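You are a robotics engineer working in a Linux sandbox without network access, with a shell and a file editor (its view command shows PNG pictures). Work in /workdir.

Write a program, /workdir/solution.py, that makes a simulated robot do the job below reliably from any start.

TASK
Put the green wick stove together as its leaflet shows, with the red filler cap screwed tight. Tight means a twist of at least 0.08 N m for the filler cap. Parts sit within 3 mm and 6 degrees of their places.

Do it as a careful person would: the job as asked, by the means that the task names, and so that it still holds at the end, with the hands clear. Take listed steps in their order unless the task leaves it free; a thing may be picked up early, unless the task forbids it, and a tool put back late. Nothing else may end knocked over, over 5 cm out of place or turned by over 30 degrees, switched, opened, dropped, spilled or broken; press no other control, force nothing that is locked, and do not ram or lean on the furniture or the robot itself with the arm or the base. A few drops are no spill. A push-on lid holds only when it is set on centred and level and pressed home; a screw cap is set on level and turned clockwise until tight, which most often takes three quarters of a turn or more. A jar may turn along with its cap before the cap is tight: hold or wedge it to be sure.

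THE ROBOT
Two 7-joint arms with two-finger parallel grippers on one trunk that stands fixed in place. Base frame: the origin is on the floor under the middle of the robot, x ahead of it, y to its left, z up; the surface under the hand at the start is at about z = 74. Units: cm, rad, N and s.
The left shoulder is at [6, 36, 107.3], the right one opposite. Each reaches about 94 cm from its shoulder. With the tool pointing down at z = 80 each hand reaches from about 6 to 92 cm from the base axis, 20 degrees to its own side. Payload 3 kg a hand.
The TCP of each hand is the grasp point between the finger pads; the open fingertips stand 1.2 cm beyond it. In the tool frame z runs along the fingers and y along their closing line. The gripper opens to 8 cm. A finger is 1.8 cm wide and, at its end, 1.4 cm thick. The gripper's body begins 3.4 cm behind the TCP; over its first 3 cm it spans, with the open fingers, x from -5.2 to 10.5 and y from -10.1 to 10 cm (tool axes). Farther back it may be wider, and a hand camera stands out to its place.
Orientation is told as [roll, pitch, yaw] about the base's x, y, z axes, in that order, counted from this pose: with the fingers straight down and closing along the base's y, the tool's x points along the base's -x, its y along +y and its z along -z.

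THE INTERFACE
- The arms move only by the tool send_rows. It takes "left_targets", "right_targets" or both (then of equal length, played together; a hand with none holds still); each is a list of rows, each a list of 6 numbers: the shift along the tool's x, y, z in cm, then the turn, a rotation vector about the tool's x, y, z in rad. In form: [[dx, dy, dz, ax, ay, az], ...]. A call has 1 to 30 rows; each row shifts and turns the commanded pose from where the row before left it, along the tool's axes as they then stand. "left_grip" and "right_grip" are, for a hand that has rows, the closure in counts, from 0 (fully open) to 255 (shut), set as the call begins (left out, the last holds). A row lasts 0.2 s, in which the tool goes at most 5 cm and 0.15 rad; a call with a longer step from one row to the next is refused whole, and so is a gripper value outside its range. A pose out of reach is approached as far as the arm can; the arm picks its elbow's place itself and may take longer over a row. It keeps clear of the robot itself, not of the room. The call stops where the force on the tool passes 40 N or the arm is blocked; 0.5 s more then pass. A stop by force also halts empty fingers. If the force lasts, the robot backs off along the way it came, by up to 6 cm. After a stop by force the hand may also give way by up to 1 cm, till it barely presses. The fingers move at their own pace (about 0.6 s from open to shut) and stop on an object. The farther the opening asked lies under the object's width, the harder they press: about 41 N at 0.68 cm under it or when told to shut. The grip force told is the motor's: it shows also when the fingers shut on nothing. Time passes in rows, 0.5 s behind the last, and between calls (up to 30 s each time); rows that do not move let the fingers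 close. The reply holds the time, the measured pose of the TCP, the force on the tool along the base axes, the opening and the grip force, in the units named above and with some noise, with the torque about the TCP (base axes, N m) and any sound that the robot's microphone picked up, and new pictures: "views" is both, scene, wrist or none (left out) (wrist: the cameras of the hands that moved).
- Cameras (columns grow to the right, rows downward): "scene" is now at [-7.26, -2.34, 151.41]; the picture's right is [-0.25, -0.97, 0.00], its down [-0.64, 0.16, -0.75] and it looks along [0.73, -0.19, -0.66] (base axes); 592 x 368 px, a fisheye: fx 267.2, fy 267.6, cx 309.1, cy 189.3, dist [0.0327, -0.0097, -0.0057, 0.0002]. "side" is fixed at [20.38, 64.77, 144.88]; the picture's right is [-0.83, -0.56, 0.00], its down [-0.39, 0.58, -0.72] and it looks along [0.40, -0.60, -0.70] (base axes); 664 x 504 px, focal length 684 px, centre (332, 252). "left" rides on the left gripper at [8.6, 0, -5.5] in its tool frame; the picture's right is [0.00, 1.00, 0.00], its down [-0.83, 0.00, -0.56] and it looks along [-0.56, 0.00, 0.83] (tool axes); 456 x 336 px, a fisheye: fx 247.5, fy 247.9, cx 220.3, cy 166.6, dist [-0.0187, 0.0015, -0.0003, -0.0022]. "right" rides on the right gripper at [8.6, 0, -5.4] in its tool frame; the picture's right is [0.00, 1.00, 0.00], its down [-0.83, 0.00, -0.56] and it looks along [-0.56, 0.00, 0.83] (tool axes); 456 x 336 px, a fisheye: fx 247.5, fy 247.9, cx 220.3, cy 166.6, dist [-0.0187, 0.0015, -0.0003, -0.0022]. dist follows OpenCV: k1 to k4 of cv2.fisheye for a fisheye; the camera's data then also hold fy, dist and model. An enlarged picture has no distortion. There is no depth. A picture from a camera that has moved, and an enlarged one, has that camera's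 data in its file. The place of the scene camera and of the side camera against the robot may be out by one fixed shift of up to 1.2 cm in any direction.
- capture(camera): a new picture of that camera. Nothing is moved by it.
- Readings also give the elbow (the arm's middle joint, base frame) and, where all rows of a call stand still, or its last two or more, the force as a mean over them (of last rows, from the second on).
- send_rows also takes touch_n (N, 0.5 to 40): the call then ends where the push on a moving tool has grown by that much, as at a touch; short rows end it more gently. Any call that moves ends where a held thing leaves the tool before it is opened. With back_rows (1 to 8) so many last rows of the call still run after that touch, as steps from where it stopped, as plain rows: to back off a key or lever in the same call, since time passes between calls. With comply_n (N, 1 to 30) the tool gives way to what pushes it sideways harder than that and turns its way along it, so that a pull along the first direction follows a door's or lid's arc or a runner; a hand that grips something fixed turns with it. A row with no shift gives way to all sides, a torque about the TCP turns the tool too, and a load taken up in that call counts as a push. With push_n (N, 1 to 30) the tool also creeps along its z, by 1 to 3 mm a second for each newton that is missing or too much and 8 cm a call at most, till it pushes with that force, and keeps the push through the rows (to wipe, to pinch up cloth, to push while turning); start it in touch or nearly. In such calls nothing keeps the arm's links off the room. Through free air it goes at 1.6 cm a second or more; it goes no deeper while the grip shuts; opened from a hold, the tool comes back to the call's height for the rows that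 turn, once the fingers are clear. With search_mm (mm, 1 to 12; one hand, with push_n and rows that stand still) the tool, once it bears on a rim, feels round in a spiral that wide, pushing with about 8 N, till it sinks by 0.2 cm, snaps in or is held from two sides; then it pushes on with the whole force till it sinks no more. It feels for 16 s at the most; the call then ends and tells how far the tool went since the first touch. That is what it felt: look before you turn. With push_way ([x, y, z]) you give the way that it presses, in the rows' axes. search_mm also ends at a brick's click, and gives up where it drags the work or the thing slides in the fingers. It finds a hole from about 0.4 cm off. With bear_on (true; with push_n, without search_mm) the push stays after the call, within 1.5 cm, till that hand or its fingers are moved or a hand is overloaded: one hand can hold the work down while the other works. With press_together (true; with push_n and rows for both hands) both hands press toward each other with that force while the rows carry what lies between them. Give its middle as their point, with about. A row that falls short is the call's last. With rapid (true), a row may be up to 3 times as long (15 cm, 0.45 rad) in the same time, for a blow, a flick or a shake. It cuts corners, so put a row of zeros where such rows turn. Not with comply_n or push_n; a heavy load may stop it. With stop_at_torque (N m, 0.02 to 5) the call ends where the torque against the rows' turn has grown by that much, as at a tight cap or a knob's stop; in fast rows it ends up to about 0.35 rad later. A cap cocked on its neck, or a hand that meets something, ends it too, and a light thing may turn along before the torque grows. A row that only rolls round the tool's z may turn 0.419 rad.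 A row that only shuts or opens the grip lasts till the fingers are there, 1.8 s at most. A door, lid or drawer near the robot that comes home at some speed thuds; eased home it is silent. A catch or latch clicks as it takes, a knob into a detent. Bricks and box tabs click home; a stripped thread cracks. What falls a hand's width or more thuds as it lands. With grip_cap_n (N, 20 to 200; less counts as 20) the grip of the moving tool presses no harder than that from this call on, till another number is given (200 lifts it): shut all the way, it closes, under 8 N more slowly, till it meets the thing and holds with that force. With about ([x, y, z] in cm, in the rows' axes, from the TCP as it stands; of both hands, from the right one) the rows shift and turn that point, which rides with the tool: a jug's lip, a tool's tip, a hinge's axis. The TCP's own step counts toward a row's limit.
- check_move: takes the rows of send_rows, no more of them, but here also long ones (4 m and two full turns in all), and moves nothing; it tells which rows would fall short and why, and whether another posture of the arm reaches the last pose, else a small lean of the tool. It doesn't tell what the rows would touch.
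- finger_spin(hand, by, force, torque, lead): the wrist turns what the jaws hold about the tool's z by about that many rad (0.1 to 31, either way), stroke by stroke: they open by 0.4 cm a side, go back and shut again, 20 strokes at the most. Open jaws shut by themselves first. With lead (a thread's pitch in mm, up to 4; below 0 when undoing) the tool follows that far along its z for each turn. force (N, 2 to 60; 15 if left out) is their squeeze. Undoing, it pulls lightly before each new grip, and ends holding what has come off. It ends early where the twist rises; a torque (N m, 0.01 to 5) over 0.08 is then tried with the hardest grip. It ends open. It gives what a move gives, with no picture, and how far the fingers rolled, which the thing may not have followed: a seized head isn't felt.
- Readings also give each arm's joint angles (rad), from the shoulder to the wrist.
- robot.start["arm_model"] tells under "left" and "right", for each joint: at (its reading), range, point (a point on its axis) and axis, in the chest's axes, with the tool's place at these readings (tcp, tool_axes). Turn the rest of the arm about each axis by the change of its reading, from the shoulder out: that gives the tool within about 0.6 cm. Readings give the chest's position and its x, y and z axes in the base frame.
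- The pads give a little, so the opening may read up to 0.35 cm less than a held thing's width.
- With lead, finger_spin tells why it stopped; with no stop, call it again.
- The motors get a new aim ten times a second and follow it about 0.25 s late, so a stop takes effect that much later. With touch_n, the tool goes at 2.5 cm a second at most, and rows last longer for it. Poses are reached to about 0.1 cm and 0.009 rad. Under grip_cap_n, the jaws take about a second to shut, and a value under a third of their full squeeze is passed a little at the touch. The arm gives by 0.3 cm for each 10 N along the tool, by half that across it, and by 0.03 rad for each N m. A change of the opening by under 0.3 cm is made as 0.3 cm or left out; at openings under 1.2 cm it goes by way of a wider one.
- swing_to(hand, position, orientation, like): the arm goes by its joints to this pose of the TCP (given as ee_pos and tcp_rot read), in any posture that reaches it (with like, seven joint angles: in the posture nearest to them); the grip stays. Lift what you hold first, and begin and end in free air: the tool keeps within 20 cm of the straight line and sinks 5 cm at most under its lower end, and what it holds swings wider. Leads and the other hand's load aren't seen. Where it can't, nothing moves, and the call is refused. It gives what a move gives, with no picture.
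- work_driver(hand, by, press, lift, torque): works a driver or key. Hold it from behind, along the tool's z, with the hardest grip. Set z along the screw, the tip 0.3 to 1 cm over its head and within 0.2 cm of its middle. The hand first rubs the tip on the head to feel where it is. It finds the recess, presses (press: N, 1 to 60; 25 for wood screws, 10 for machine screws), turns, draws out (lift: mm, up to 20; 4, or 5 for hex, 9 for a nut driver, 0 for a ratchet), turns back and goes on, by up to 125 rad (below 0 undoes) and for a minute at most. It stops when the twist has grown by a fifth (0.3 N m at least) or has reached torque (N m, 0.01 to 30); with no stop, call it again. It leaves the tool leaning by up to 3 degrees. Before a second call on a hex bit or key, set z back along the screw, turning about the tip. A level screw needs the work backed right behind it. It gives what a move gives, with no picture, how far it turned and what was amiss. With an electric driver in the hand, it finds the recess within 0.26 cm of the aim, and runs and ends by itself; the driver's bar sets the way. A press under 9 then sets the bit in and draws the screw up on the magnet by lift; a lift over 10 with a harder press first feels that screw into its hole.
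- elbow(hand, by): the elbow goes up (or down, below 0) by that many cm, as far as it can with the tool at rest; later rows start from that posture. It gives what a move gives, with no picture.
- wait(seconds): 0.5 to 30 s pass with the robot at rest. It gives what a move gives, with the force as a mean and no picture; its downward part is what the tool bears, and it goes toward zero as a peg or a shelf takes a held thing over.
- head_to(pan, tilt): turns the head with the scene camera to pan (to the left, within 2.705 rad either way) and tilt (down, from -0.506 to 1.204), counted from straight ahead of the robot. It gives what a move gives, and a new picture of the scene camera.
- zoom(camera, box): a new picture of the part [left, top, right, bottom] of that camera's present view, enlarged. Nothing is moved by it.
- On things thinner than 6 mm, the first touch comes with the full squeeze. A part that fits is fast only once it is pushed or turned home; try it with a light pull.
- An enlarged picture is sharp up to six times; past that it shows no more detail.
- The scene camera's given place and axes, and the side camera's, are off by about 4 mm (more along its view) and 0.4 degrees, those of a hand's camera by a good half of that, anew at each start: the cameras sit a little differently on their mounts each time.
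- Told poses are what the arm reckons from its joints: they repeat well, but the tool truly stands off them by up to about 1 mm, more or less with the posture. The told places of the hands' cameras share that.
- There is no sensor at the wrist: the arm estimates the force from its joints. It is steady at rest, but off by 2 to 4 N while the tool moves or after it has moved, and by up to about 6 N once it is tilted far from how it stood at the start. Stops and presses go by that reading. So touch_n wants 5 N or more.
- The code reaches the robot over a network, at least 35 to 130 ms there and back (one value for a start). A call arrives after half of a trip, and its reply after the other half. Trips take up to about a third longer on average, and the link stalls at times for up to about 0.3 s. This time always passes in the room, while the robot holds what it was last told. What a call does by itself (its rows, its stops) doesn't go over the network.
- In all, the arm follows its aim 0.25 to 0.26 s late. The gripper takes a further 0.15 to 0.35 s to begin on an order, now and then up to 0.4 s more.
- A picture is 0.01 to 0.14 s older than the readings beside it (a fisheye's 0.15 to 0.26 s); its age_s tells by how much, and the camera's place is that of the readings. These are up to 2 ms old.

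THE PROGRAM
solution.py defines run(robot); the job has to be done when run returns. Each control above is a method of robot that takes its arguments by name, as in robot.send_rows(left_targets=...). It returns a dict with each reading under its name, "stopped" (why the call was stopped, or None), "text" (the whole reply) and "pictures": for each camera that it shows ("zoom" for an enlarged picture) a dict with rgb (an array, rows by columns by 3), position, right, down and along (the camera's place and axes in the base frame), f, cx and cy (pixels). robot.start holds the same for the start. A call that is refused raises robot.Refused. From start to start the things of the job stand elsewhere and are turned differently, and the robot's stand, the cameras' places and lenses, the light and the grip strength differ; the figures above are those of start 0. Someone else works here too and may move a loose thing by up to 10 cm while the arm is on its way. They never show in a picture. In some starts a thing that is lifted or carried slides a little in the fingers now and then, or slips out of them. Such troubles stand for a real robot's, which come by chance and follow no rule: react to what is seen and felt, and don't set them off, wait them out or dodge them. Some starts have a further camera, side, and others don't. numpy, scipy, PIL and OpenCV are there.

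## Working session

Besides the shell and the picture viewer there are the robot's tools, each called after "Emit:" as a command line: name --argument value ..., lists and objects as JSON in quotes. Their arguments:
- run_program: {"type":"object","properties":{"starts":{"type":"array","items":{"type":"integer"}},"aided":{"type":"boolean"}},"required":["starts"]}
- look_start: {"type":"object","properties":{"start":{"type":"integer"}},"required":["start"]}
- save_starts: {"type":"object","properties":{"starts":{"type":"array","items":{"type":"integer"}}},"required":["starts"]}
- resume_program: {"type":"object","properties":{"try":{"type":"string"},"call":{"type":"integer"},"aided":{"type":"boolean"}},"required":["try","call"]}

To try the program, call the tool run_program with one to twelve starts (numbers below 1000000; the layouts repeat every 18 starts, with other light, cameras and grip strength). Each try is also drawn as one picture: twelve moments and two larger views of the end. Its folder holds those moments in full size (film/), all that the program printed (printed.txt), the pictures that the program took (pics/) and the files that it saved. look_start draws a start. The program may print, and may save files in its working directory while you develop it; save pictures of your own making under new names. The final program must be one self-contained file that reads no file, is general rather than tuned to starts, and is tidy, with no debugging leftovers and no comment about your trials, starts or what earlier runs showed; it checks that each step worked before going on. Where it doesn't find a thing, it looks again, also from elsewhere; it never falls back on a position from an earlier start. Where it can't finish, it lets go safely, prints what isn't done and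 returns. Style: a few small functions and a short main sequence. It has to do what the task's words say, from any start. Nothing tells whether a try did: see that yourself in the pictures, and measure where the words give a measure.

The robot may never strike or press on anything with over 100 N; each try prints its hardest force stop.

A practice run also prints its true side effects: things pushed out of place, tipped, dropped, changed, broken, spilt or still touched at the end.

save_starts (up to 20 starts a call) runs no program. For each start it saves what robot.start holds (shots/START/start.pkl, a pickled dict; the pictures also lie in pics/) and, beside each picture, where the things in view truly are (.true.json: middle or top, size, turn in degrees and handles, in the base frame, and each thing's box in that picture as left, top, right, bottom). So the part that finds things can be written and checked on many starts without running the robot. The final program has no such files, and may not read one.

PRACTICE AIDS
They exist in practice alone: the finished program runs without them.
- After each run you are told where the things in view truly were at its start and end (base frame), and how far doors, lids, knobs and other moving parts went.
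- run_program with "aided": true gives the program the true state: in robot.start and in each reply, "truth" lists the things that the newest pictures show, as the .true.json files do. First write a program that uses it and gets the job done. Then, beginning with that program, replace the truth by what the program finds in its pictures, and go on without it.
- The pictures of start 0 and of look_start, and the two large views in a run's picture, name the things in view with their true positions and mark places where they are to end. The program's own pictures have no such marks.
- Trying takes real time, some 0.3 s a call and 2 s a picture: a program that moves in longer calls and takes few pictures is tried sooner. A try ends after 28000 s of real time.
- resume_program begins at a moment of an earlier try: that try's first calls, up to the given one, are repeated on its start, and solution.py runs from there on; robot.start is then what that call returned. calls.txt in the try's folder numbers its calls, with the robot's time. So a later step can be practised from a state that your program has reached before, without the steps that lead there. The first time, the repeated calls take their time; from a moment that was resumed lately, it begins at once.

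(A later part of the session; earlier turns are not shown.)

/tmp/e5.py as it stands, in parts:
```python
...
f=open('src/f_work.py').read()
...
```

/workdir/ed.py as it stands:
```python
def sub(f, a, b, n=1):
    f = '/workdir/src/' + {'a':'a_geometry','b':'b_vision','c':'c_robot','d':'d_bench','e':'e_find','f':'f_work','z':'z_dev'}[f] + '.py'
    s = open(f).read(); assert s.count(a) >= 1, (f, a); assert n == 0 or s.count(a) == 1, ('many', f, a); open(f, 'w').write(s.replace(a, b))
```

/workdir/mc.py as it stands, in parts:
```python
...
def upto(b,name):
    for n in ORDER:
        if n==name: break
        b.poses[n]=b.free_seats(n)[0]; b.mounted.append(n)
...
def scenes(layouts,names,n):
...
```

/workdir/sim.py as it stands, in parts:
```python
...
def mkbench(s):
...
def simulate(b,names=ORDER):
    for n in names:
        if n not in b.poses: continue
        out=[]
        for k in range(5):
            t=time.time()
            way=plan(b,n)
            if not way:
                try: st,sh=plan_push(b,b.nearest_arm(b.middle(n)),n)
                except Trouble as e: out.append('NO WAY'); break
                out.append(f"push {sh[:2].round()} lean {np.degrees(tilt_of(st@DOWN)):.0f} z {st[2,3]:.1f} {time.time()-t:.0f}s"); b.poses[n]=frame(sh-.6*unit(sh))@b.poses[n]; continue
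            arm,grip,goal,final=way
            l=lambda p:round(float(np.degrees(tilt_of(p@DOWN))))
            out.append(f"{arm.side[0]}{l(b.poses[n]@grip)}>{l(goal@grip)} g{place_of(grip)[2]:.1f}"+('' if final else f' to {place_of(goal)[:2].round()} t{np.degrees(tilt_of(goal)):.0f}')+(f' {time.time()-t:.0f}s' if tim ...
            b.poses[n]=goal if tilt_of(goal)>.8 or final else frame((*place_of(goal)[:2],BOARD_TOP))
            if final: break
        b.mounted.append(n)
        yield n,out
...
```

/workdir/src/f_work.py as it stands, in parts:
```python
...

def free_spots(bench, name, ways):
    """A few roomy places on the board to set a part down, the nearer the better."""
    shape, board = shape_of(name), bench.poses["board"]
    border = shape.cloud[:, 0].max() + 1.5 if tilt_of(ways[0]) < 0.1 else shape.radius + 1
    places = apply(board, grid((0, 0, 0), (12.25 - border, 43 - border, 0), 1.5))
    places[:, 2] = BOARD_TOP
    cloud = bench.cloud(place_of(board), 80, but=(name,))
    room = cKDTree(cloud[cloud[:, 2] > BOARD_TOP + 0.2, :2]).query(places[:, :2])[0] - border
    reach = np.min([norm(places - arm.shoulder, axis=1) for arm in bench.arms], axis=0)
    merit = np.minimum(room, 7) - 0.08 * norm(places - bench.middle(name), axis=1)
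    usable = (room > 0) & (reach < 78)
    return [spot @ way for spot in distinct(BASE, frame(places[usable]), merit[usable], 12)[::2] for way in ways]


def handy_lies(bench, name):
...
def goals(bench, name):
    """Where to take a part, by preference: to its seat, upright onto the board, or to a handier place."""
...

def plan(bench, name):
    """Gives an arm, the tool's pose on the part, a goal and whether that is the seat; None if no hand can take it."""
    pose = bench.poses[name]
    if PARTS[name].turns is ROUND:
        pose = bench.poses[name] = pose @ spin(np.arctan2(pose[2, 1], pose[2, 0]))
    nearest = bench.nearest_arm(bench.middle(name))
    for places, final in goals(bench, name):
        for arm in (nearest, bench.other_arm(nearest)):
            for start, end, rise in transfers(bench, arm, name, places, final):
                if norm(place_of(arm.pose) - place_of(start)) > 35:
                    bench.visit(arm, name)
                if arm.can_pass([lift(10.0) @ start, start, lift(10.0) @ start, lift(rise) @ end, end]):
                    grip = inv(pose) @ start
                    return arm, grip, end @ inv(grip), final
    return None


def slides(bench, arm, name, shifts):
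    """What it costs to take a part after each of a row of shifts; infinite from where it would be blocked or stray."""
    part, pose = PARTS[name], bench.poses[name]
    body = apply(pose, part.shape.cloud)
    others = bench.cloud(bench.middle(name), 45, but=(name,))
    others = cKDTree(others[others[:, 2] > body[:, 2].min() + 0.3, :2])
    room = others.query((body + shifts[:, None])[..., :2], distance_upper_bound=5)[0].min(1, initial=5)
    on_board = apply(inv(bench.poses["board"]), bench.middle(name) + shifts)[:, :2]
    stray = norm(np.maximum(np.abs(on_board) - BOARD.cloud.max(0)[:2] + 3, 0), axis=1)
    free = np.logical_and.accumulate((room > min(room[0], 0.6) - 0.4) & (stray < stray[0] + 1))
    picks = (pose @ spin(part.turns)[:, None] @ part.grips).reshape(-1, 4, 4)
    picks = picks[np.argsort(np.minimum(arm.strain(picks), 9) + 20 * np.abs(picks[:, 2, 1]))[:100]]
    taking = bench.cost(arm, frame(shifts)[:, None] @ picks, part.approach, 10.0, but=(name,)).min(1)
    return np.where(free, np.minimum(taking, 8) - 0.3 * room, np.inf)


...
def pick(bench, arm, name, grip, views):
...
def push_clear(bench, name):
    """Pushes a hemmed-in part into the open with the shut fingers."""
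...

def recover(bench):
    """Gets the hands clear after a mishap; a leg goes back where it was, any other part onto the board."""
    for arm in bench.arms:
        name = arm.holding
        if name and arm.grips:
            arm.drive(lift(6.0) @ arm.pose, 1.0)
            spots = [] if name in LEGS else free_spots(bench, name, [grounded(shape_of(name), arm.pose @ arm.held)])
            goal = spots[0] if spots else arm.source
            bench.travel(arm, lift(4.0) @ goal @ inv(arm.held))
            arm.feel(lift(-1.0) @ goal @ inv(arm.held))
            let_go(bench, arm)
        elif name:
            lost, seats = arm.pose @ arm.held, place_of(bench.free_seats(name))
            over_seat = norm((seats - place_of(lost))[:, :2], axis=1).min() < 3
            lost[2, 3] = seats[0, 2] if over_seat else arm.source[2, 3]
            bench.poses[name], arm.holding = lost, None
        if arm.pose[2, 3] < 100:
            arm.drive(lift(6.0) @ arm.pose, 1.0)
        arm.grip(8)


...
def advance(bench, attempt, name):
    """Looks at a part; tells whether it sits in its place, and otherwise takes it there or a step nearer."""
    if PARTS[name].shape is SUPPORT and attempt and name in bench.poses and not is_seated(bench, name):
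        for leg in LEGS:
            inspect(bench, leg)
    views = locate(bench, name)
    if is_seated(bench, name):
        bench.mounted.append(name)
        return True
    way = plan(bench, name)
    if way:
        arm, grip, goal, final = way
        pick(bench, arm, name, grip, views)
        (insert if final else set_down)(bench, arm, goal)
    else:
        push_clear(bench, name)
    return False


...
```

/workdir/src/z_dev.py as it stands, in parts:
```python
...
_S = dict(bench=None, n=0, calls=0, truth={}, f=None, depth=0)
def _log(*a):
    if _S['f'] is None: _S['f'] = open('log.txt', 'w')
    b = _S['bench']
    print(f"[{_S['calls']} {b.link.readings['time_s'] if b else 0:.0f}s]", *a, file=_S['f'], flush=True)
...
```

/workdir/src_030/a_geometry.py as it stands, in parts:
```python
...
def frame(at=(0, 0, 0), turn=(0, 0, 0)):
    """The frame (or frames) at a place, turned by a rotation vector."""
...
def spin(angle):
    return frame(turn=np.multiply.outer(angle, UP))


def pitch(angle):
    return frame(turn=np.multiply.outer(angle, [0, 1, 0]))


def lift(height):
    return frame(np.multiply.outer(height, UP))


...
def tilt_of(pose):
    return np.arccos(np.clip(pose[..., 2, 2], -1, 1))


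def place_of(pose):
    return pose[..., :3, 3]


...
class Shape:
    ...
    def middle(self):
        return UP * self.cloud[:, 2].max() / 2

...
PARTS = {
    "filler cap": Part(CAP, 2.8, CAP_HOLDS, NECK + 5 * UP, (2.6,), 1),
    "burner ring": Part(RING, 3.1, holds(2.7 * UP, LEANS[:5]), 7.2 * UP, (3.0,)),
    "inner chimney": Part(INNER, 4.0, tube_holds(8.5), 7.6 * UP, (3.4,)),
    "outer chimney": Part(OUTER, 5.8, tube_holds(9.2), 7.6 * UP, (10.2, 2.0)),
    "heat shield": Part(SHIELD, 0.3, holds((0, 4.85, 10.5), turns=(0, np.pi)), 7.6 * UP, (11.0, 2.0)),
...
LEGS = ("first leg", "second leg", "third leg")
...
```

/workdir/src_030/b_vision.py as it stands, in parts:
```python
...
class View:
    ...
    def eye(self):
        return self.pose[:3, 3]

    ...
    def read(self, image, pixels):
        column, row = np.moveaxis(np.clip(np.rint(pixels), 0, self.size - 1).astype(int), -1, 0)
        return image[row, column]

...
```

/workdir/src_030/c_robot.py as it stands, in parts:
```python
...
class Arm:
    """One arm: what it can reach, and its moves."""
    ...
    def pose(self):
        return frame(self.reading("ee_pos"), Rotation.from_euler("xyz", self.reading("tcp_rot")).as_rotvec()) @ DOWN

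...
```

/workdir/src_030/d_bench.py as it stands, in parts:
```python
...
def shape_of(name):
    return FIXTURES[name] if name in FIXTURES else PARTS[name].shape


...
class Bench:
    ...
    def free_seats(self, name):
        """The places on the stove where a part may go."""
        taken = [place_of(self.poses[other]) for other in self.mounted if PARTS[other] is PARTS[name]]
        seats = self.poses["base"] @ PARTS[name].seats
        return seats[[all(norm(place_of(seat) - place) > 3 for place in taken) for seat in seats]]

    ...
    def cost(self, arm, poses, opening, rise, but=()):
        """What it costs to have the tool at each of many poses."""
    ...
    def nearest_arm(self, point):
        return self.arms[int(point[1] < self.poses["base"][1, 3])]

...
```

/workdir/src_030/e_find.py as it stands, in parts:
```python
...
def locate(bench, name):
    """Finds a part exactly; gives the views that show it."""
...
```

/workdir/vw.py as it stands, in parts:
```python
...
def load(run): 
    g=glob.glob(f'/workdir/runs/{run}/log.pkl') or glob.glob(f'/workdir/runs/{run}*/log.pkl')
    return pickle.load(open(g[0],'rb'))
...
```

Emit:
run_program --starts '[49]' --aided true

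```text
start 49: the program ran to its end; ended at 881 s after 579 calls; force stops 0; side effects: none; picture: runs/031_start49/film.png
truly, at the start (base frame, cm): stove base middle [54.1, -9.2, 79.3], turned -90.0 degrees; burner ring middle [49.7, 7.4, 76.1], turned -90.0 degrees; inner chimney middle [50.8, -30.2, 79.1], turned -120.0 degrees; outer chimney middle [47.7, -58.5, 76.9], turned -169.0 degrees; heat shield middle [65.2, -43.1, 80.1], turned -58.0 degrees; stove leg middle [45.9, -35.1, 82.5], turned -90.0 degrees; stove leg middle [45.8, -40.9, 82.5], turned -90.0 degrees; stove leg middle [45.8, -46.7, 82.5], turned -90.0 degrees; pan support middle [50.5, 29.4, 76.1], turned -27.0 degrees; filler cap middle [60.9, 9.1, 75.7], turned 32.0 degrees; stove leaflet middle [83.6, 7.1, 87.3], turned -85.0 degrees; stove parts board middle [54.1, -9.2, 75.8], turned -90.0 degrees
truly, at the end (base frame, cm): stove base middle [54.1, -9.2, 79.3], turned -91.0 degrees; burner ring middle [54.1, -9.1, 83.3], turned -77.0 degrees; inner chimney middle [54.0, -9.2, 86.7], turned -135.0 degrees; outer chimney middle [54.1, -9.1, 87.1], turned -26.0 degrees; heat shield middle [54.0, -9.2, 87.7], turned -20.0 degrees; stove leg middle [62.1, -9.2, 87.5], turned 136.0 degrees; stove leg middle [50.1, -2.2, 87.5], turned -60.0 degrees; stove leg middle [50.0, -16.1, 87.5], turned -57.0 degrees; pan support middle [55.1, -9.2, 95.1], turned -91.0 degrees; filler cap middle [46.7, -9.1, 80.8], turned 138.0 degrees
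The stove is assembled.
```

```bash
cd /workdir && cat >> src/z_dev.py <<'E'
_SKIP = ('filler cap', 'burner ring')
_run2 = run
def run(robot):
    if not all(c in (robot.start.get('pictures') or {}) for c in ('scene', 'left', 'right')):
        pics = {c: robot.capture(camera=c)['pictures'][c] for c in ('scene', 'left', 'right')}
        robot.start.update(robot.wait(seconds=0.5)); robot.start['pictures'] = pics
    _run2(robot)
_advance = advance
def advance(bench, attempt, name):
    if name in _SKIP:
        bench.poses[name] = bench.free_seats(name)[0]; bench.mounted.append(name); return True
    return _advance(bench, attempt, name)
E
./mk.sh; cat /tmp/mc1.txt | grep -v missing | cut -c1-260
```

```text
ok 0.5 {'filler cap': 59, 'burner ring': 15, 'inner chimney': 79, 'outer chimney': 68, 'heat shield': 54, 'pan support': 20, 'first leg': 65, 'second leg': 65, 'third leg': 65}
1 second leg 1 [ -4.  -29.7   0.6] axis [-0.3  1.   0. ] gap 0.5 ['push [-1.  4.] lean 23 z 77.2 17s', 'r0>0 g13.0 to [ 64. -46.] t90', 'r45>45 g13.1']
3 outer chimney 0 [  1.7 -28.4   2.8] axis [-0.1  1.   0. ] gap 0.4 ['push [-0.  4.] lean 46 z 80.2 23s', 'r18>18 g8.2 to [72. 18.] t90', 'l45>45 g7.6 to [68. 20.] t0', 'l0>0 g7.2']
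3 outer chimney 1 [ -0.1 -35.8   2.8] axis [-0.9  0.5  0. ] gap 0.4 ['push [-2. -4.] lean 46 z 80.2 16s', 'r15>15 g1.0 to [66. 15.] t90', 'l45>45 g7.6 to [68. 20.] t0', 'l0>0 g7.2']
3 outer chimney 2 [ -0.9 -33.    2.8] axis [ 0.4 -0.9  0. ] gap 0.5 ['push [3. 1.] lean 46 z 79.6 17s', 'push [-1.  3.] lean 23 z 79.9 18s', 'push [-1.  3.] lean 46 z 80.2 20s', 'push [ 1. -3.] lean 23 z 79.9 23s', 'push [-1.  3.] lean 46 z 80.2 22s']
5 inner chimney 1 [ -4.7 -12.1   1.9] axis [ 0.6 -0.8  0. ] gap 0.4 ['push [-2. -2.] lean 23 z 79.6 22s', 'push [ 2. -2.] lean 0 z 79.1 23s', 'push [ 2. -2.] lean 23 z 79.7 22s', 'push [-2. -2.] lean 23 z 79.6 22s', 'l22>22 g4.0 to [76. 22.] t90']
5 outer chimney 0 [  7.3 -20.3   2.8] axis [0.4 0.9 0. ] gap 2.0 ['push [ 3. -1.] lean 0 z 79.3 10s', 'NO WAY']
5 outer chimney 2 [ -1.  -17.1   2.8] axis [ 0.1 -1.   0. ] gap 2.6 ['push [ 0. -3.] lean 0 z 79.3 21s', 'push [ 0. -3.] lean 0 z 79.3 21s', 'push [ 0. -3.] lean 0 z 79.3 21s', 'NO WAY']
5 first leg 0 [-10.7 -19.9   0.6] axis [-1.   0.1  0. ] gap 2.4 ['r30>30 g13.6 to [82. 21.] t90', 'l0>0 g13.0 to [82. 21.] t90', 'l0>0 g13.0 to [82. 21.] t90', 'l0>0 g13.0 to [82. 21.] t90', 'l0>0 g13.0 to [82. 21.] t90']
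5 first leg 1 [ -9.2 -21.5   0.6] axis [0.9 0.4 0. ] gap 0.5 ['push [3. 1.] lean 0 z 76.6 20s', 'push [-2.  4.] lean 0 z 76.6 20s', 'push [3. 1.] lean 0 z 76.6 22s', 'push [-3. -1.] lean 23 z 77.2 22s', 'push [3. 1.] lean 0 z 76.6 23s']
5 first leg 2 [-14.  -25.5   0.6] axis [0.6 0.8 0. ] gap 1.2 ['l33>30 g7.6 to [82. 21.] t90', 'l0>0 g13.0 to [82. 21.] t90', 'l0>0 g13.0 to [82. 21.] t90', 'l0>0 g13.0 to [82. 21.] t90', 'l0>0 g13.0 to [82. 21.] t90']
5 second leg 2 [ -4.1 -26.5   0.6] axis [ 0.3 -1.   0. ] gap 0.5 ['push [-3. -1.] lean 0 z 76.6 17s', 'push [-1.  3.] lean 23 z 76.7 17s', 'push [7. 2.] lean 0 z 76.6 19s', 'push [3. 1.] lean 0 z 76.6 18s', 'r45>45 g13.1']
7 outer chimney 2 [  4.6 -20.4   2.8] axis [ 0.8 -0.6  0. ] gap 4.2 ['push [-2.  2.] lean 23 z 79.6 31s', 'push [-4.  3.] lean 23 z 79.9 30s', 'r0>0 g4.6 to [57.  8.] t90', 'l45>45 g7.6 to [55. 10.] t0', 'l0>0 g7.2']
9 second leg 2 [-11.4 -28.3   0.6] axis [-0.  1.  0.] gap 0.5 ['push [ 0. -3.] lean 0 z 76.6 11s', 'push [ 0. -3.] lean 0 z 76.6 9s', 'push [ 0. -4.] lean 23 z 77.1 8s', 'r22>22 g0.6 to [ 44. -24.] t90', 'r45>45 g13.1']
```

Emit:
resume_program --try "030_start49" --call 194 --aided true

```text
start 49: the program ran to its end; ended at 1119 s after 639 calls; force stops 0; side effects: none; picture: runs/032_start49/film.png
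truly, at the start (base frame, cm): stove base middle [54.1, -9.2, 79.3], turned -90.0 degrees; burner ring middle [49.7, 7.4, 76.1], turned -90.0 degrees; inner chimney middle [50.8, -30.2, 79.1], turned -120.0 degrees; outer chimney middle [47.7, -58.5, 76.9], turned -169.0 degrees; heat shield middle [65.2, -43.1, 80.1], turned -58.0 degrees; stove leg middle [45.9, -35.1, 82.5], turned -90.0 degrees; stove leg middle [45.8, -40.9, 82.5], turned -90.0 degrees; stove leg middle [45.8, -46.7, 82.5], turned -90.0 degrees; pan support middle [50.5, 29.4, 76.1], turned -27.0 degrees; filler cap middle [60.9, 9.1, 75.7], turned 32.0 degrees; stove leaflet middle [83.6, 7.1, 87.3], turned -85.0 degrees; stove parts board middle [54.1, -9.2, 75.8], turned -90.0 degrees
truly, at the end (base frame, cm): stove base middle [54.1, -9.2, 79.3], turned -91.0 degrees; burner ring middle [49.7, 7.4, 76.1], turned -90.0 degrees; inner chimney middle [54.1, -9.3, 86.3], turned -165.0 degrees; outer chimney middle [47.7, -58.5, 76.9], turned -169.0 degrees; heat shield middle [65.2, -43.1, 80.1], turned -58.0 degrees; stove leg middle [45.9, -35.1, 82.5], turned -90.0 degrees; stove leg middle [45.8, -40.9, 82.5], turned -90.0 degrees; stove leg middle [45.8, -46.7, 82.5], turned -90.0 degrees; pan support middle [50.5, 29.4, 76.1], turned -27.0 degrees; filler cap middle [46.7, -9.1, 80.9], turned 126.0 degrees
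truly, parts that move: light switch rocker turns from -7 (shut) to 7 (open) degrees: 7 at the start, 7 to 7 on the way, 7 at the end
Not done: inner chimney, outer chimney, heat shield, first leg, second leg, third leg, pan support
```

```bash
cd /workdir; cut -c1-200 runs/032_start49/log.txt | grep -v calibrate | sed -n '10,40p'; echo; diff <(head -194 runs/030_start49/calls.txt) <(head -194 runs/032_start49/calls.txt) | head -20; echo; diff <(head -194 runs/030_start49/calls.txt) <(head -194 runs/031_start49/calls.txt) | head -12; grep -v missing /tmp/mc1.txt | tail -n +14 | cut -c1-240
```

```text
[47 391s]   #10 spot stove leg 0.76 [ 45.99 -41.02  82.43] tilt 0.5 err [ 0.19 -0.12 -0.07] true tilt 0
[47 391s]   #11 spot stove leg 0.75 [ 45.95 -46.88  82.45] tilt 1.1 err [ 0.15 -0.18 -0.05] true tilt 0
[47 391s]   #12 spot outer chimney 0.65 [ 47.52 -58.51  77.  ] tilt 90.6 err [-0.18 -0.01  0.1 ] true tilt 90
[47 391s]   #13 spot inner chimney 0.90 [ 50.94 -30.15  79.02] tilt 0.2 err [ 0.14 -0.05 -0.08] true tilt 0
[47 391s]   #14 spot burner ring 0.82 [49.74  7.43 76.02] tilt 4.1 err [ 0.04  0.03 -0.08] true tilt 0
[47 391s]   #15 spot pan support 0.78 [50.11 28.67 76.24] tilt 0.3 err [0.02 0.07 0.15] true tilt 0
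[47 391s]   #16 spot filler cap 0.15 [ 30.81 -66.96  75.06] tilt 36.1 err [-15.89 -57.86  -5.84] true tilt 0
[47 391s] survey
[55 414s]   #17 inspect inner chimney 0.87 [ 50.8  -30.2   79.22] tilt 0.2 err [-0.   -0.1   0.12] true tilt 0
[55 414s] is_seated inner chimney False [ -3.09 -21.13  -0.  ]
[56 414s] plan inner chimney right final grip [0.  0.  6.5] 0.0 pick [ 50.8  -30.2   81.41] lean 0 heading 90 wound 0.7 place [54.16 -9.1  89.01] lean 0 heading 74 wound 0.0
[61 421s]   #18 confirm inner chimney 0.92 [ 50.81 -30.17  79.13] tilt 0.4 err [ 0.01 -0.07  0.03] true tilt 0
[65 427s]   #19 confirm inner chimney 0.90 [ 50.8  -30.16  79.14] tilt 0.7 err [ 0.   -0.06  0.04] true tilt 0
[69 431s]   #20 examine inner chimney 0.91 [ 50.74 -30.14  83.57] tilt 0.7 err [-0.06 -0.04 -0.03] true tilt 0
[69 431s] examine foot in tool [-0.03  0.01  6.51] axis [ 0.  0. -1.] opening 3.95
[74 437s]   #21 examine inner chimney 0.90 [54.19 -9.07 91.71] tilt 0.1 err [-0.01 -0.07  0.01] true tilt 1
[74 437s] examine foot in tool [-0.06 -0.    6.53] axis [ 0.01  0.   -1.  ] opening 3.92
[76 439s]   #22 track_base stove base 0.83 [54.11 -9.21 79.31] tilt 0.0 err [ 0.01 -0.01  0.01] true tilt 0
[79 446s]    stop send_rows stopped in row 16 (right hand): TOUCH [[-0.8, -0.3, 1.6]]
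[81 447s]   #23 examine inner chimney 0.88 [54.07 -9.22 86.35] tilt 0.0 err [-0.03 -0.02 -0.05] true tilt 1
[81 447s] examine foot in tool [-0.04  0.    6.51] axis [ 0.01  0.   -1.  ] opening 3.92
[84 451s] let_go
[94 460s]   #24 track_base stove base 0.82 [54.14 -9.21 79.31] tilt 0.1 err [ 0.04 -0.01  0.01] true tilt 0
[94 460s]   #25 inspect inner chimney 0.91 [54.07 -9.27 86.3 ] tilt 0.0 err [-0.03 -0.07  0.  ] true tilt 0
[94 460s] is_seated inner chimney False [-0.06 -0.05  7.15]
[95 460s] plan inner chimney right final grip [0.  0.  6.5] 0.0 pick [54.07 -9.27 88.55] lean 0 heading 73 wound -0.0 place [54.12 -9.23 89.01] lean 0 heading 74 wound 0.0
[100 469s]   #26 confirm inner chimney 0.91 [54.07 -9.28 86.33] tilt 0.2 err [-0.03 -0.08  0.03] true tilt 0
[104 475s]   #27 confirm inner chimney 0.88 [54.07 -9.25 86.34] tilt 0.7 err [-0.03 -0.05  0.04] true tilt 0
[108 479s]   #28 examine inner chimney 0.89 [54.05 -9.3  90.81] tilt 0.7 err [-0.05 -0.    0.01] true tilt 0
[108 479s] examine foot in tool [-0.04  0.01  6.43] axis [ 0.01  0.   -1.  ] opening 3.95
[113 483s]   #29 examine inner chimney 0.89 [54.17 -9.24 91.66] tilt 0.4 err [-0.03 -0.04 -0.04] true tilt 1

41,194c41,194
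< 41 74.7 s swing_to
< 42 75.7 s head_to
< 43 75.8 s zoom
< 44 77.8 s head_to
< 45 77.8 s zoom
< 46 77.9 s zoom
< 47 78.0 s zoom
< 48 78.1 s zoom
< 49 80.5 s head_to
< 50 80.5 s zoom
< 51 99.8 s send_rows
< 52 101.3 s send_rows
< 53 102.4 s wait
< 54 102.5 s zoom
< 55 106.2 s send_rows
< 56 106.9 s send_rows
< 57 108.0 s wait
< 58 108.1 s zoom
< 59 109.8 s check_move

1,194c1,194
< 1 3.5 s send_rows
< 2 4.3 s send_rows
< 3 5.8 s swing_to
< 4 7.9 s send_rows
< 5 8.7 s send_rows
< 6 10.2 s swing_to
< 7 11.3 s head_to
< 8 11.6 s zoom
< 9 13.4 s head_to
< 10 13.5 s zoom
< 11 17.9 s send_rows
13 outer chimney 0 [ -2.5 -34.9   2.8] axis [0. 1. 0.] gap 0.5 ['push [0. 3.] lean 23 z 79.8 19s', 'push [0. 3.] lean 46 z 80.2 20s', 'push [-0. -6.] lean 23 z 79.9 22s', 'push [ 3. -0.] lean 46 z 80.2 19s', 'push [ 3. -0.] lean 46 z 80.2 2
13 outer chimney 1 [ -4.5 -49.9   1.8] axis [-0.8 -0.6  0. ] gap 2.3 ['push [2. 2.] lean 0 z 78.4 13s', 'NO WAY']
15 inner chimney 0 [ -0.  -18.    1.9] axis [0.6 0.8 0. ] gap 3.1 ['push [ 2. -2.] lean 23 z 79.7 29s', 'push [-2. -2.] lean 23 z 79.4 28s', 'push [-2. -2.] lean 23 z 79.4 28s', 'push [-2. -2.] lean 23 z 79.7 26s', 'NO WAY']
15 inner chimney 1 [ -1.2 -17.4   1.9] axis [ 0.7 -0.7  0. ] gap 3.8 ['push [ 2. -2.] lean 0 z 79.1 31s', 'push [ 2. -2.] lean 23 z 79.7 31s', 'push [ 2. -2.] lean 23 z 79.7 29s', 'push [-2. -2.] lean 23 z 79.4 27s', 'NO WAY']
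15 inner chimney 2 [ -4.4 -18.5   1.9] axis [0.2 1.  0. ] gap 0.8 ['push [-4.  1.] lean 0 z 79.1 28s', 'r33>30 g1.3 to [67. 16.] t90', 'l45>45 g6.5 to [62. 16.] t0', 'l0>0 g6.5']
{'inner chimney': '2/27', 'outer chimney': '3/27', 'first leg': '0/27', 'second leg': '0/27'}
```

```bash
cd /workdir && python - <<'E'
s=open('src/z_dev.py').read()
s=s[:s.index("_SKIP = (")]
open('src/z_dev.py','w').write(s)
E
cat > mc2.py <<'E'
# offline: for fallen chimneys with no grip, which neighbour blocks?
from mc import *
part=int(sys.argv[1]); keep=[]; tot=0
def can(b,name):
    p=PARTS[name]; pose=b.poses[name]; pose=pose@spin(np.arctan2(pose[2,1],pose[2,0]))
    picks=(pose@spin(p.turns)[:,None]@p.grips).reshape(-1,4,4)
    return any(np.isfinite(b.cost(a,picks,p.approach,10.,but=(name,))).any() for a in [b.nearest_arm(b.middle(name))])
for s,name,k,b in scenes(range(part,18,2),('inner chimney','outer chimney','first leg','second leg'),6):
    tot+=1
    if can(b,name): continue
    why=[]
    for o in ('inner chimney','outer chimney','heat shield','legs'):
        gone=[x for x in (LEGS if o=='legs' else [o]) if x!=name and x not in b.mounted]
        if not gone: continue
        saved={x:b.poses.pop(x) for x in gone}
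        if can(b,name): why.append(o.split()[0])
        b.poses.update(saved)
    keep.append((s,name,k,b.poses[name]))
    print(s,name,k,(inv(b.poses['board'])@b.poses[name]@frame(shape_of(name).middle))[:3,3].round(1),'axis',b.poses[name][:2,2].round(1),'freed by',why,flush=True)
pickle.dump(keep,open(f'/tmp/hemmed{part}.pkl','wb')); print(len(keep),'of',tot)
E
(OMP_NUM_THREADS=1 timeout 550 python mc2.py 0 > /tmp/mc0.txt 2>&1 &) ; OMP_NUM_THREADS=1 timeout 550 python mc2.py 1 > /tmp/mc1.txt 2>&1; sleep 15; cat /tmp/mc0.txt /tmp/mc1.txt | grep -v missing | cut -c1-200
```

```text
0 inner chimney 1 [  4.5 -36.9   1.9] axis [ 0.7 -0.7] freed by ['heat']
0 inner chimney 2 [ -1.  -36.6   1.9] axis [0.9 0.3] freed by ['heat', 'legs']
0 inner chimney 4 [  2.2 -29.8   1.9] axis [-0.8  0.6] freed by ['heat', 'legs']
0 inner chimney 5 [ -1.3 -34.9   1.9] axis [ 1.  -0.1] freed by ['heat', 'legs']
2 inner chimney 1 [ -1.7 -38.8   1.9] axis [-0.6 -0.8] freed by ['heat', 'legs']
2 inner chimney 4 [  0.2 -36.3   1.9] axis [ 1.  -0.3] freed by ['heat']
2 outer chimney 2 [ -0.5 -16.1   2.8] axis [ 1.  -0.2] freed by ['heat', 'legs']
2 outer chimney 5 [  1.3 -12.7   2.8] axis [-1. -0.] freed by []
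2 second leg 0 [ -8.  -29.7   0.6] axis [0.2 1. ] freed by []
2 second leg 4 [-11.3 -31.6   0.6] axis [-0. -1.] freed by []
4 inner chimney 1 [  4.4 -38.1   1.9] axis [1. 0.] freed by ['heat']
4 inner chimney 2 [ -2.3 -39.    1.9] axis [-0.5 -0.9] freed by []
4 inner chimney 4 [  2.8 -39.9   1.9] axis [ 1.  -0.2] freed by ['heat']
6 inner chimney 3 [  4.2 -24.6   1.9] axis [0.8 0.6] freed by ['heat']
8 inner chimney 1 [-21.5 -38.6   1. ] axis [-1.   0.1] freed by ['legs']
8 inner chimney 3 [-16.6 -33.5   1.9] axis [-1.  -0.2] freed by ['legs']
8 inner chimney 4 [-16.1 -24.3   1.9] axis [0.9 0.3] freed by ['legs']
12 inner chimney 0 [-8.  -9.6  1.9] axis [-0.9  0.4] freed by []
12 outer chimney 2 [  6.  -11.3   2.8] axis [-0.8 -0.5] freed by []
12 second leg 5 [ -4.8 -27.5   0.6] axis [-0.1  1. ] freed by []
14 inner chimney 3 [ -5.8 -19.9   1.9] axis [-0.7  0.7] freed by ['legs']
14 inner chimney 5 [ -3.  -20.6   1.9] axis [ 1. -0.] freed by ['heat']
16 outer chimney 3 [ -3.3 -12.3   2.8] axis [-1.   0.2] freed by []
23 of 216
1 outer chimney 5 [10.9 -7.5  2.8] axis [-0.7 -0.7] freed by []
1 second leg 1 [ -4.  -29.7   0.6] axis [-0.3  1. ] freed by []
3 inner chimney 3 [ -4.4 -18.7   1.9] axis [-0.8 -0.6] freed by ['legs']
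3 outer chimney 0 [  1.7 -28.4   2.8] axis [-0.1  1. ] freed by ['heat']
3 outer chimney 1 [ -0.1 -35.8   2.8] axis [-0.9  0.5] freed by ['heat', 'legs']
3 outer chimney 2 [ -0.9 -33.    2.8] axis [ 0.4 -0.9] freed by ['heat', 'legs']
3 outer chimney 4 [ -0.4 -24.1   2.8] axis [-0.6 -0.8] freed by ['heat']
3 outer chimney 5 [  1.9 -30.5   2.8] axis [ 0.4 -0.9] freed by ['heat']
5 inner chimney 5 [ -6.9 -19.1   1.9] axis [-0.9 -0.4] freed by ['legs']
5 outer chimney 5 [  8.4 -22.1   2.8] axis [0.7 0.7] freed by ['heat']
5 second leg 5 [ -3.8 -28.9   0.6] axis [ 0.1 -1. ] freed by []
7 inner chimney 5 [-15.2 -32.    1.9] axis [-0.3 -0.9] freed by []
7 first leg 4 [ -6.5 -11.9   0.6] axis [-1.   0.3] freed by []
9 second leg 0 [-22.  -27.3  -0.3] axis [ 0.5 -0.9] freed by []
9 second leg 2 [-11.4 -28.3   0.6] axis [-0.  1.] freed by []
11 outer chimney 1 [  2.6 -15.1   2.8] axis [-0.4 -0.9] freed by ['heat']
11 outer chimney 2 [  2.6 -16.    2.8] axis [ 0. -1.] freed by ['heat']
13 outer chimney 0 [ -2.5 -34.9   2.8] axis [0. 1.] freed by ['legs']
13 outer chimney 5 [  1.5 -38.4   2.8] axis [ 1. -0.] freed by ['heat', 'legs']
15 inner chimney 0 [ -0.  -18.    1.9] axis [0.6 0.8] freed by ['outer', 'legs']
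15 inner chimney 1 [ -1.2 -17.4   1.9] axis [ 0.7 -0.7] freed by ['outer', 'legs']
15 inner chimney 2 [ -4.4 -18.5   1.9] axis [0.2 1. ] freed by ['outer', 'legs']
15 inner chimney 4 [ -5.7 -19.1   1.9] axis [-0.7  0.7] freed by ['legs']
17 second leg 4 [-12.4 -28.5   0.6] axis [0.1 1. ] freed by []
24 of 216
```

```bash
cd /workdir && python - <<'E'
from ed import sub
sub('f','''def plan(bench, name):
    """Gives an arm, the tool's pose on the part, a goal and whether that is the seat; None if no hand can take it."""''',
'''def plan(bench, name, choices):
    """Gives an arm, the tool's pose on a part, one of the goals and whether that is the seat; None if there is no way."""''')
sub('f','''    for places, final in goals(bench, name):''','''    for places, final in choices:''')
sub('f','''    others = cKDTree(others[others[:, 2] > body[:, 2].min() + 0.3, :2])
    room = others.query((body + shifts[:, None])[..., :2], distance_upper_bound=5)[0].min(1, initial=5)
''','''    room, air = (cKDTree(others[others[:, 2] > body[:, 2].min() + height, :2]).query((body + shifts[:, None])[..., :2])[0]
                 .min(1, initial=enough) for height, enough in ((0.3, 5), (6, 12)))
''')
sub('f','''    return np.where(free, np.minimum(taking, 8) - 0.3 * room, np.inf)''','''    return np.where(free, np.minimum(taking, 13 - 0.5 * air) - 0.3 * room, np.inf)''')
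sub('f','''    way = plan(bench, name)
    if way:
        arm, grip, goal, final = way
        pick(bench, arm, name, grip, views)
        (insert if final else set_down)(bench, arm, goal)
    else:
        push_clear(bench, name)
    return False
''','''    if not carry(bench, name, views, goals(bench, name)):
        make_room(bench, name)
    return False
''')
sub('f','''def recover(bench):''','''def carry(bench, name, views, choices):
    """Takes a part to the first of some goals to which there is a way; tells whether there was one."""
    way = plan(bench, name, choices)
    if way:
        arm, grip, goal, final = way
        pick(bench, arm, name, grip, views)
        (insert if final else set_down)(bench, arm, goal)
    return bool(way)


def make_room(bench, name):
    """Frees a hemmed-in part: sets a tall loose neighbour farther off, or else pushes the part into the open."""
    for other in ("heat shield", "outer chimney"):
        loose = other != name and other in bench.poses and other not in bench.mounted
        if loose and norm(bench.middle(other) - bench.middle(name)) < 20:
            views = locate(bench, other)
            spots = [spot for spot in free_spots(bench, other, [np.eye(4)]) if norm(place_of(spot) - bench.middle(name)) > 22]
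            if carry(bench, other, views, [(spots, False)]):
                return
    push_clear(bench, name)


def recover(bench):''')
s=open('sim.py').read()
s=s.replace("""            way=plan(b,n)
            if not way:
""","""            way=plan(b,n,goals(b,n)); moved=False
            if not way:
                for o in ('heat shield','outer chimney'):
                    if o!=n and o not in b.mounted and norm(b.middle(o)-b.middle(n))<20:
                        sp=[x for x in free_spots(b,o,[np.eye(4)]) if norm(place_of(x)-b.middle(n))>22]; w=plan(b,o,[(sp,False)])
                        if w: b.poses[o]=w[2]; out.append(f'move {o[:5]} {place_of(w[2])[:2].round()}'); moved=True; break
                        out.append(f'(cannot move {o[:5]}, {len(sp)} spots)')
                if moved: continue
""").replace("for k in range(5):","for k in range(8):")
open('sim.py','w').write(s)
E
cat > mc3.py <<'E'
from mc import *
part=int(sys.argv[1])
for s,name,k,p in pickle.load(open(f'/tmp/hemmed{part}.pkl','rb')):
    b=mkbench(s); upto(b,name); b.poses[name]=p
    out=list(simulate(b,[name]))[0][1]
    print(s,name,k,(inv(b.poses['board'])@p@frame(shape_of(name).middle))[:3,3].round(1),'OK ' if 'to' not in out[-1] and '>' in out[-1] else 'BAD',' | '.join(o.split(' lean')[0].split(' g')[0] for o in out),flush=True)
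print('done')
E
for p in 0 1; do (OMP_NUM_THREADS=1 nohup timeout 3000 python mc3.py $p > /tmp/mc$p.txt 2>&1 &); done; sleep 570; cat /tmp/mc0.txt /tmp/mc1.txt | grep -v missing | cut -c1-230
```

```text
0 inner chimney 1 [  4.5 -36.9   1.9] OK  (cannot move heat , 0 spots) | push [-3. -3.] | r47>45 | r0>0
0 inner chimney 2 [ -1.  -36.6   1.9] OK  (cannot move heat , 0 spots) | push [ 1. -4.] | r15>0 | l45>45 | l0>0
0 inner chimney 4 [  2.2 -29.8   1.9] OK  move heat  [53. 16.] | r0>0 | r45>45 | r0>0
0 inner chimney 5 [ -1.3 -34.9   1.9] BAD (cannot move heat , 0 spots) | move outer [50. 15.] | (cannot move heat , 0 spots) | push [1. 6.] | (cannot move heat , 0 spots) | push [-0. -3.] | (cannot move heat , 0 spots) | push [0. 
2 inner chimney 1 [ -1.7 -38.8   1.9] BAD (cannot move heat , 0 spots) | push [-2.  2.] | (cannot move heat , 0 spots) | push [-2.  2.] | (cannot move heat , 0 spots) | move outer [ 61. -10.] | (cannot move heat , 0 spots) | push 
2 inner chimney 4 [  0.2 -36.3   1.9] OK  (cannot move heat , 0 spots) | push [-3.  1.] | (cannot move heat , 0 spots) | (cannot move outer, 0 spots) | push [1. 3.] | move heat  [58. 23.] | r45>45 | r0>0
2 outer chimney 2 [ -0.5 -16.1   2.8] OK  (cannot move heat , 0 spots) | push [-6.  1.] | move heat  [ 58. -28.] | r0>0 | r45>45 | r0>0
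2 outer chimney 5 [  1.3 -12.7   2.8] OK  move heat  [ 58. -31.] | push [-10.  -0.] | r45>45 | r0>0
2 second leg 0 [ -8.  -29.7   0.6] BAD NO WAY
2 second leg 4 [-11.3 -31.6   0.6] BAD push [ 3. -0.] | NO WAY
4 inner chimney 1 [  4.4 -38.1   1.9] OK  move heat  [35. 13.] | r45>45 | r0>0
4 inner chimney 2 [ -2.3 -39.    1.9] OK  move heat  [35. 13.] | push [3. 5.] | r15>0 | r45>45 | r0>0
4 inner chimney 4 [  2.8 -39.9   1.9] OK  move heat  [35. 13.] | r45>45 | r0>0
6 inner chimney 3 [  4.2 -24.6   1.9] OK  move heat  [67. 20.] | r18>18 | r45>45 | r0>0
8 inner chimney 1 [-21.5 -38.6   1. ] OK  l45>45 | l0>0
8 inner chimney 3 [-16.6 -33.5   1.9] OK  l45>45 | l0>0
8 inner chimney 4 [-16.1 -24.3   1.9] OK  l0>0 | r45>45 | l0>0
1 outer chimney 5 [10.9 -7.5  2.8] OK  push [-10. -11.] | r0>0 | l45>45 | l0>0
1 second leg 1 [ -4.  -29.7   0.6] OK  push [-1.  4.] | r0>0 | r45>45
3 inner chimney 3 [ -4.4 -18.7   1.9] OK  l0>0 | l45>45 | l0>0
3 outer chimney 0 [  1.7 -28.4   2.8] OK  move heat  [64. 19.] | r15>0 | r45>45 | r0>0
3 outer chimney 1 [ -0.1 -35.8   2.8] OK  (cannot move heat , 0 spots) | push [-2. -4.] | r15>15 | l45>45 | l0>0
3 outer chimney 2 [ -0.9 -33.    2.8] OK  move heat  [66. 19.] | r45>45 | r0>0
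3 outer chimney 4 [ -0.4 -24.1   2.8] OK  move heat  [64. 19.] | r0>0 | r45>45 | r0>0
3 outer chimney 5 [  1.9 -30.5   2.8] OK  move heat  [66. 19.] | r45>45 | r0>0
5 inner chimney 5 [ -6.9 -19.1   1.9] OK  move outer [70. 21.] | push [-2.  6.] | r47>45 | r12>12
5 outer chimney 5 [  8.4 -22.1   2.8] BAD move heat  [72. 20.] | push [-2.  2.] | push [ 2. -2.] | push [-2.  2.] | push [ 2. -2.] | push [-2.  2.] | push [ 2. -2.] | push [-2.  2.]
5 second leg 5 [ -3.8 -28.9   0.6] OK  push [-0.  3.] | push [4. 0.] | push [3. 0.] | push [ 0. -3.] | r30>30 | l45>45
7 inner chimney 5 [-15.2 -32.    1.9] BAD (cannot move heat , 0 spots) | NO WAY
7 first leg 4 [ -6.5 -11.9   0.6] OK  l45>45
9 second leg 0 [-22.  -27.3  -0.3] OK  l0>0 | r45>45
9 second leg 2 [-11.4 -28.3   0.6] OK  push [ 0. -3.] | push [ 0. -3.] | push [ 0. -4.] | r22>22 | r45>45
11 outer chimney 1 [  2.6 -15.1   2.8] OK  l0>0 | l45>45 | l0>0
11 outer chimney 2 [  2.6 -16.    2.8] OK  l18>23 | l47>45 | l0>0
13 outer chimney 0 [ -2.5 -34.9   2.8] OK  (cannot move heat , 0 spots) | push [0. 3.] | move heat  [58. 11.] | push [-0. -7.] | r15>15 | r45>45 | r0>0
13 outer chimney 5 [  1.5 -38.4   2.8] BAD (cannot move heat , 0 spots) | push [0. 4.] | (cannot move heat , 0 spots) | push [0. 3.] | (cannot move heat , 0 spots) | push [-0. -3.] | (cannot move heat , 0 spots) | push [0. 3.] | (
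15 inner chimney 0 [ -0.  -18.    1.9] OK  (cannot move heat , 0 spots) | move outer [64. 14.] | r18>18 | r45>45 | r0>0
15 inner chimney 1 [ -1.2 -17.4   1.9] OK  (cannot move heat , 0 spots) | move outer [64. 14.] | r15>0 | r45>45 | r0>0
```

```bash
cd /workdir; pkill -f mc3.py; grep -c "def make_room" src/f_work.py; python - <<'E'
from ed import sub
sub('f','''def free_spots(bench, name, ways):
    """A few roomy places on the board to set a part down, the nearer the better."""''','''def free_spots(bench, name, ways, shun=None):
    """A few roomy places on the board to set a part down, the nearer the better, but well away from a shunned part."""''')
sub('f','''    usable = (room > 0) & (reach < 78)
''','''    usable = (room > 0) & (reach < 78)
    if shun:
        usable &= norm(places - bench.middle(shun), axis=1) > 26
''')
sub('f','''            views = locate(bench, other)
            spots = [spot for spot in free_spots(bench, other, [np.eye(4)]) if norm(place_of(spot) - bench.middle(name)) > 22]
            if carry(bench, other, views, [(spots, False)]):
''','''            if carry(bench, other, locate(bench, other), [(free_spots(bench, other, [np.eye(4)], name), False)]):
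''')
s=open('sim.py').read()
s=s.replace("sp=[x for x in free_spots(b,o,[np.eye(4)]) if norm(place_of(x)-b.middle(n))>22]","sp=free_spots(b,o,[np.eye(4)],n)")
open('sim.py','w').write(s)
E
for p in 0 1; do (OMP_NUM_THREADS=1 nohup timeout 3000 python mc3.py $p > /tmp/mc$p.txt 2>&1 &); done; sleep 570; cat /tmp/mc0.txt /tmp/mc1.txt | grep -v missing | cut -c1-200
```

```text
1
0 inner chimney 1 [  4.5 -36.9   1.9] OK  move heat  [52. 16.] | r45>45 | r0>0
0 inner chimney 2 [ -1.  -36.6   1.9] OK  move heat  [52. 16.] | r45>45 | r0>0
0 inner chimney 4 [  2.2 -29.8   1.9] OK  move heat  [52. 16.] | r0>0 | r45>45 | r0>0
0 inner chimney 5 [ -1.3 -34.9   1.9] OK  move heat  [52. 16.] | r45>45 | r0>0
2 inner chimney 1 [ -1.7 -38.8   1.9] OK  move heat  [58. 23.] | push [6. 7.] | r0>0 | r45>45 | r0>0
2 inner chimney 4 [  0.2 -36.3   1.9] OK  move heat  [58. 23.] | r45>45 | r0>0
2 outer chimney 2 [ -0.5 -16.1   2.8] OK  move heat  [58. 23.] | r45>45 | r0>0
2 outer chimney 5 [  1.3 -12.7   2.8] OK  move heat  [58. 23.] | push [-10.  -0.] | r45>45 | r0>0
2 second leg 0 [ -8.  -29.7   0.6] BAD NO WAY
2 second leg 4 [-11.3 -31.6   0.6] BAD push [ 3. -0.] | NO WAY
4 inner chimney 1 [  4.4 -38.1   1.9] OK  move heat  [47. 14.] | r45>45 | r0>0
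4 inner chimney 2 [ -2.3 -39.    1.9] OK  move heat  [47. 14.] | push [3. 5.] | r15>0 | r45>45 | r0>0
4 inner chimney 4 [  2.8 -39.9   1.9] OK  move heat  [47. 14.] | r45>45 | r0>0
6 inner chimney 3 [  4.2 -24.6   1.9] OK  move heat  [61. 19.] | r18>18 | r45>45 | r0>0
8 inner chimney 1 [-21.5 -38.6   1. ] OK  l45>45 | l0>0
8 inner chimney 3 [-16.6 -33.5   1.9] OK  l45>45 | l0>0
8 inner chimney 4 [-16.1 -24.3   1.9] OK  l0>0 | r45>45 | l0>0
12 inner chimney 0 [-8.  -9.6  1.9] OK  push [-2. -4.] | r45>45 | l0>0
12 outer chimney 2 [  6.  -11.3   2.8] OK  push [-6. -4.] | r0>0 | l45>45 | l0>0
12 second leg 5 [ -4.8 -27.5   0.6] OK  push [4. 0.] | r0>0 | r45>45
14 inner chimney 3 [ -5.8 -19.9   1.9] OK  move heat  [40. 16.] | move outer [54. 14.] | push [ 5. -5.] | r15>0 | r45>45 | r0>0
14 inner chimney 5 [ -3.  -20.6   1.9] OK  move heat  [40. 16.] | r18>18 | r45>45 | r0>0
16 outer chimney 3 [ -3.3 -12.3   2.8] OK  push [13. -3.] | r0>0 | r45>45 | r0>0
done
1 outer chimney 5 [10.9 -7.5  2.8] OK  push [-10. -11.] | r0>0 | l45>45 | l0>0
1 second leg 1 [ -4.  -29.7   0.6] OK  push [-1.  4.] | r0>0 | r45>45
3 inner chimney 3 [ -4.4 -18.7   1.9] OK  l0>0 | l45>45 | l0>0
3 outer chimney 0 [  1.7 -28.4   2.8] OK  move heat  [64. 19.] | r15>0 | r45>45 | r0>0
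3 outer chimney 1 [ -0.1 -35.8   2.8] OK  move heat  [64. 19.] | r22>26 | r45>45 | r0>0
3 outer chimney 2 [ -0.9 -33.    2.8] OK  move heat  [64. 19.] | r45>45 | r0>0
3 outer chimney 4 [ -0.4 -24.1   2.8] OK  move heat  [64. 19.] | r0>0 | r45>45 | r0>0
3 outer chimney 5 [  1.9 -30.5   2.8] OK  move heat  [64. 19.] | r45>45 | r0>0
5 inner chimney 5 [ -6.9 -19.1   1.9] OK  move outer [70. 21.] | push [-2.  6.] | r47>45 | r12>12
5 outer chimney 5 [  8.4 -22.1   2.8] BAD move heat  [72. 17.] | push [-2.  2.] | push [ 2. -2.] | push [-2.  2.] | push [ 2. -2.] | push [-2.  2.] | push [ 2. -2.] | push [-2.  2.]
5 second leg 5 [ -3.8 -28.9   0.6] OK  push [-0.  3.] | push [4. 0.] | push [3. 0.] | push [ 0. -3.] | r30>30 | l45>45
7 inner chimney 5 [-15.2 -32.    1.9] BAD move heat  [53.  9.] | NO WAY
7 first leg 4 [ -6.5 -11.9   0.6] OK  l45>45
9 second leg 0 [-22.  -27.3  -0.3] OK  l0>0 | r45>45
9 second leg 2 [-11.4 -28.3   0.6] OK  push [ 0. -3.] | push [ 0. -3.] | push [ 0. -4.] | r22>22 | r45>45
11 outer chimney 1 [  2.6 -15.1   2.8] OK  l0>0 | l45>45 | l0>0
11 outer chimney 2 [  2.6 -16.    2.8] OK  l18>23 | l47>45 | l0>0
13 outer chimney 0 [ -2.5 -34.9   2.8] OK  move heat  [60. 11.] | push [-0. -6.] | r15>15 | r45>45 | r0>0
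13 outer chimney 5 [  1.5 -38.4   2.8] OK  move heat  [60. 11.] | r45>45 | r0>0
15 inner chimney 0 [ -0.  -18.    1.9] OK  move heat  [62. 16.] | move outer [48. 13.] | r18>18 | r45>45 | r0>0
15 inner chimney 1 [ -1.2 -17.4   1.9] OK  move heat  [62. 16.] | move outer [48. 13.] | r45>45 | r0>0
15 inner chimney 2 [ -4.4 -18.5   1.9] OK  move heat  [62. 16.] | move outer [48. 13.] | r15>0 | r45>45 | r0>0
15 inner chimney 4 [ -5.7 -19.1   1.9] OK  move heat  [62. 16.] | move outer [48. 13.] | push [-3.  3.] | r47>45 | r0>0
17 second leg 4 [-12.4 -28.5   0.6] OK  push [-0. -7.] | r22>22 | r45>45
done
```

```bash
cd /workdir && cp src/z_dev.py z_dev_clean.py && cat >> src/z_dev.py <<'E'
_drive2 = Arm.drive
def drive(self, target, step=4.0, **k):
    if self.holding in ('inner chimney', 'outer chimney') and self.holding not in _S.setdefault('toppled', []) and 'insert' in [f.name for f in _tb.extract_stack()]:
        _S['toppled'].append(self.holding); rng = np.random.default_rng(int(1000 * self.link.readings['time_s']))
        _drive2(self, lift(-2.0) @ self.pose @ pitch(0.55 if rng.random() < .5 else -0.5), 3.0); self.grip(8); _log('   test topple')
        return 'the held thing left the tool (test)'
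    return _drive2(self, target, step, **k)
Arm.drive = drive
_carry = carry
def carry(bench, name, views, choices):
    if 'chimney' in name and name in _S.get('toppled', []) and tilt_of(bench.poses[name]) > 0.8 and name not in _S.setdefault('pushed', []):
        _log('   forced make_room'); return False
    return _carry(bench, name, views, choices)
_push = push_clear
def push_clear(bench, name):
    _S.setdefault('pushed', []).append(name); _push(bench, name)
E
./mk.sh
```

```text
ok 0.6 {'filler cap': 59, 'burner ring': 15, 'inner chimney': 79, 'outer chimney': 68, 'heat shield': 54, 'pan support': 20, 'first leg': 65, 'second leg': 65, 'third leg': 65}
```

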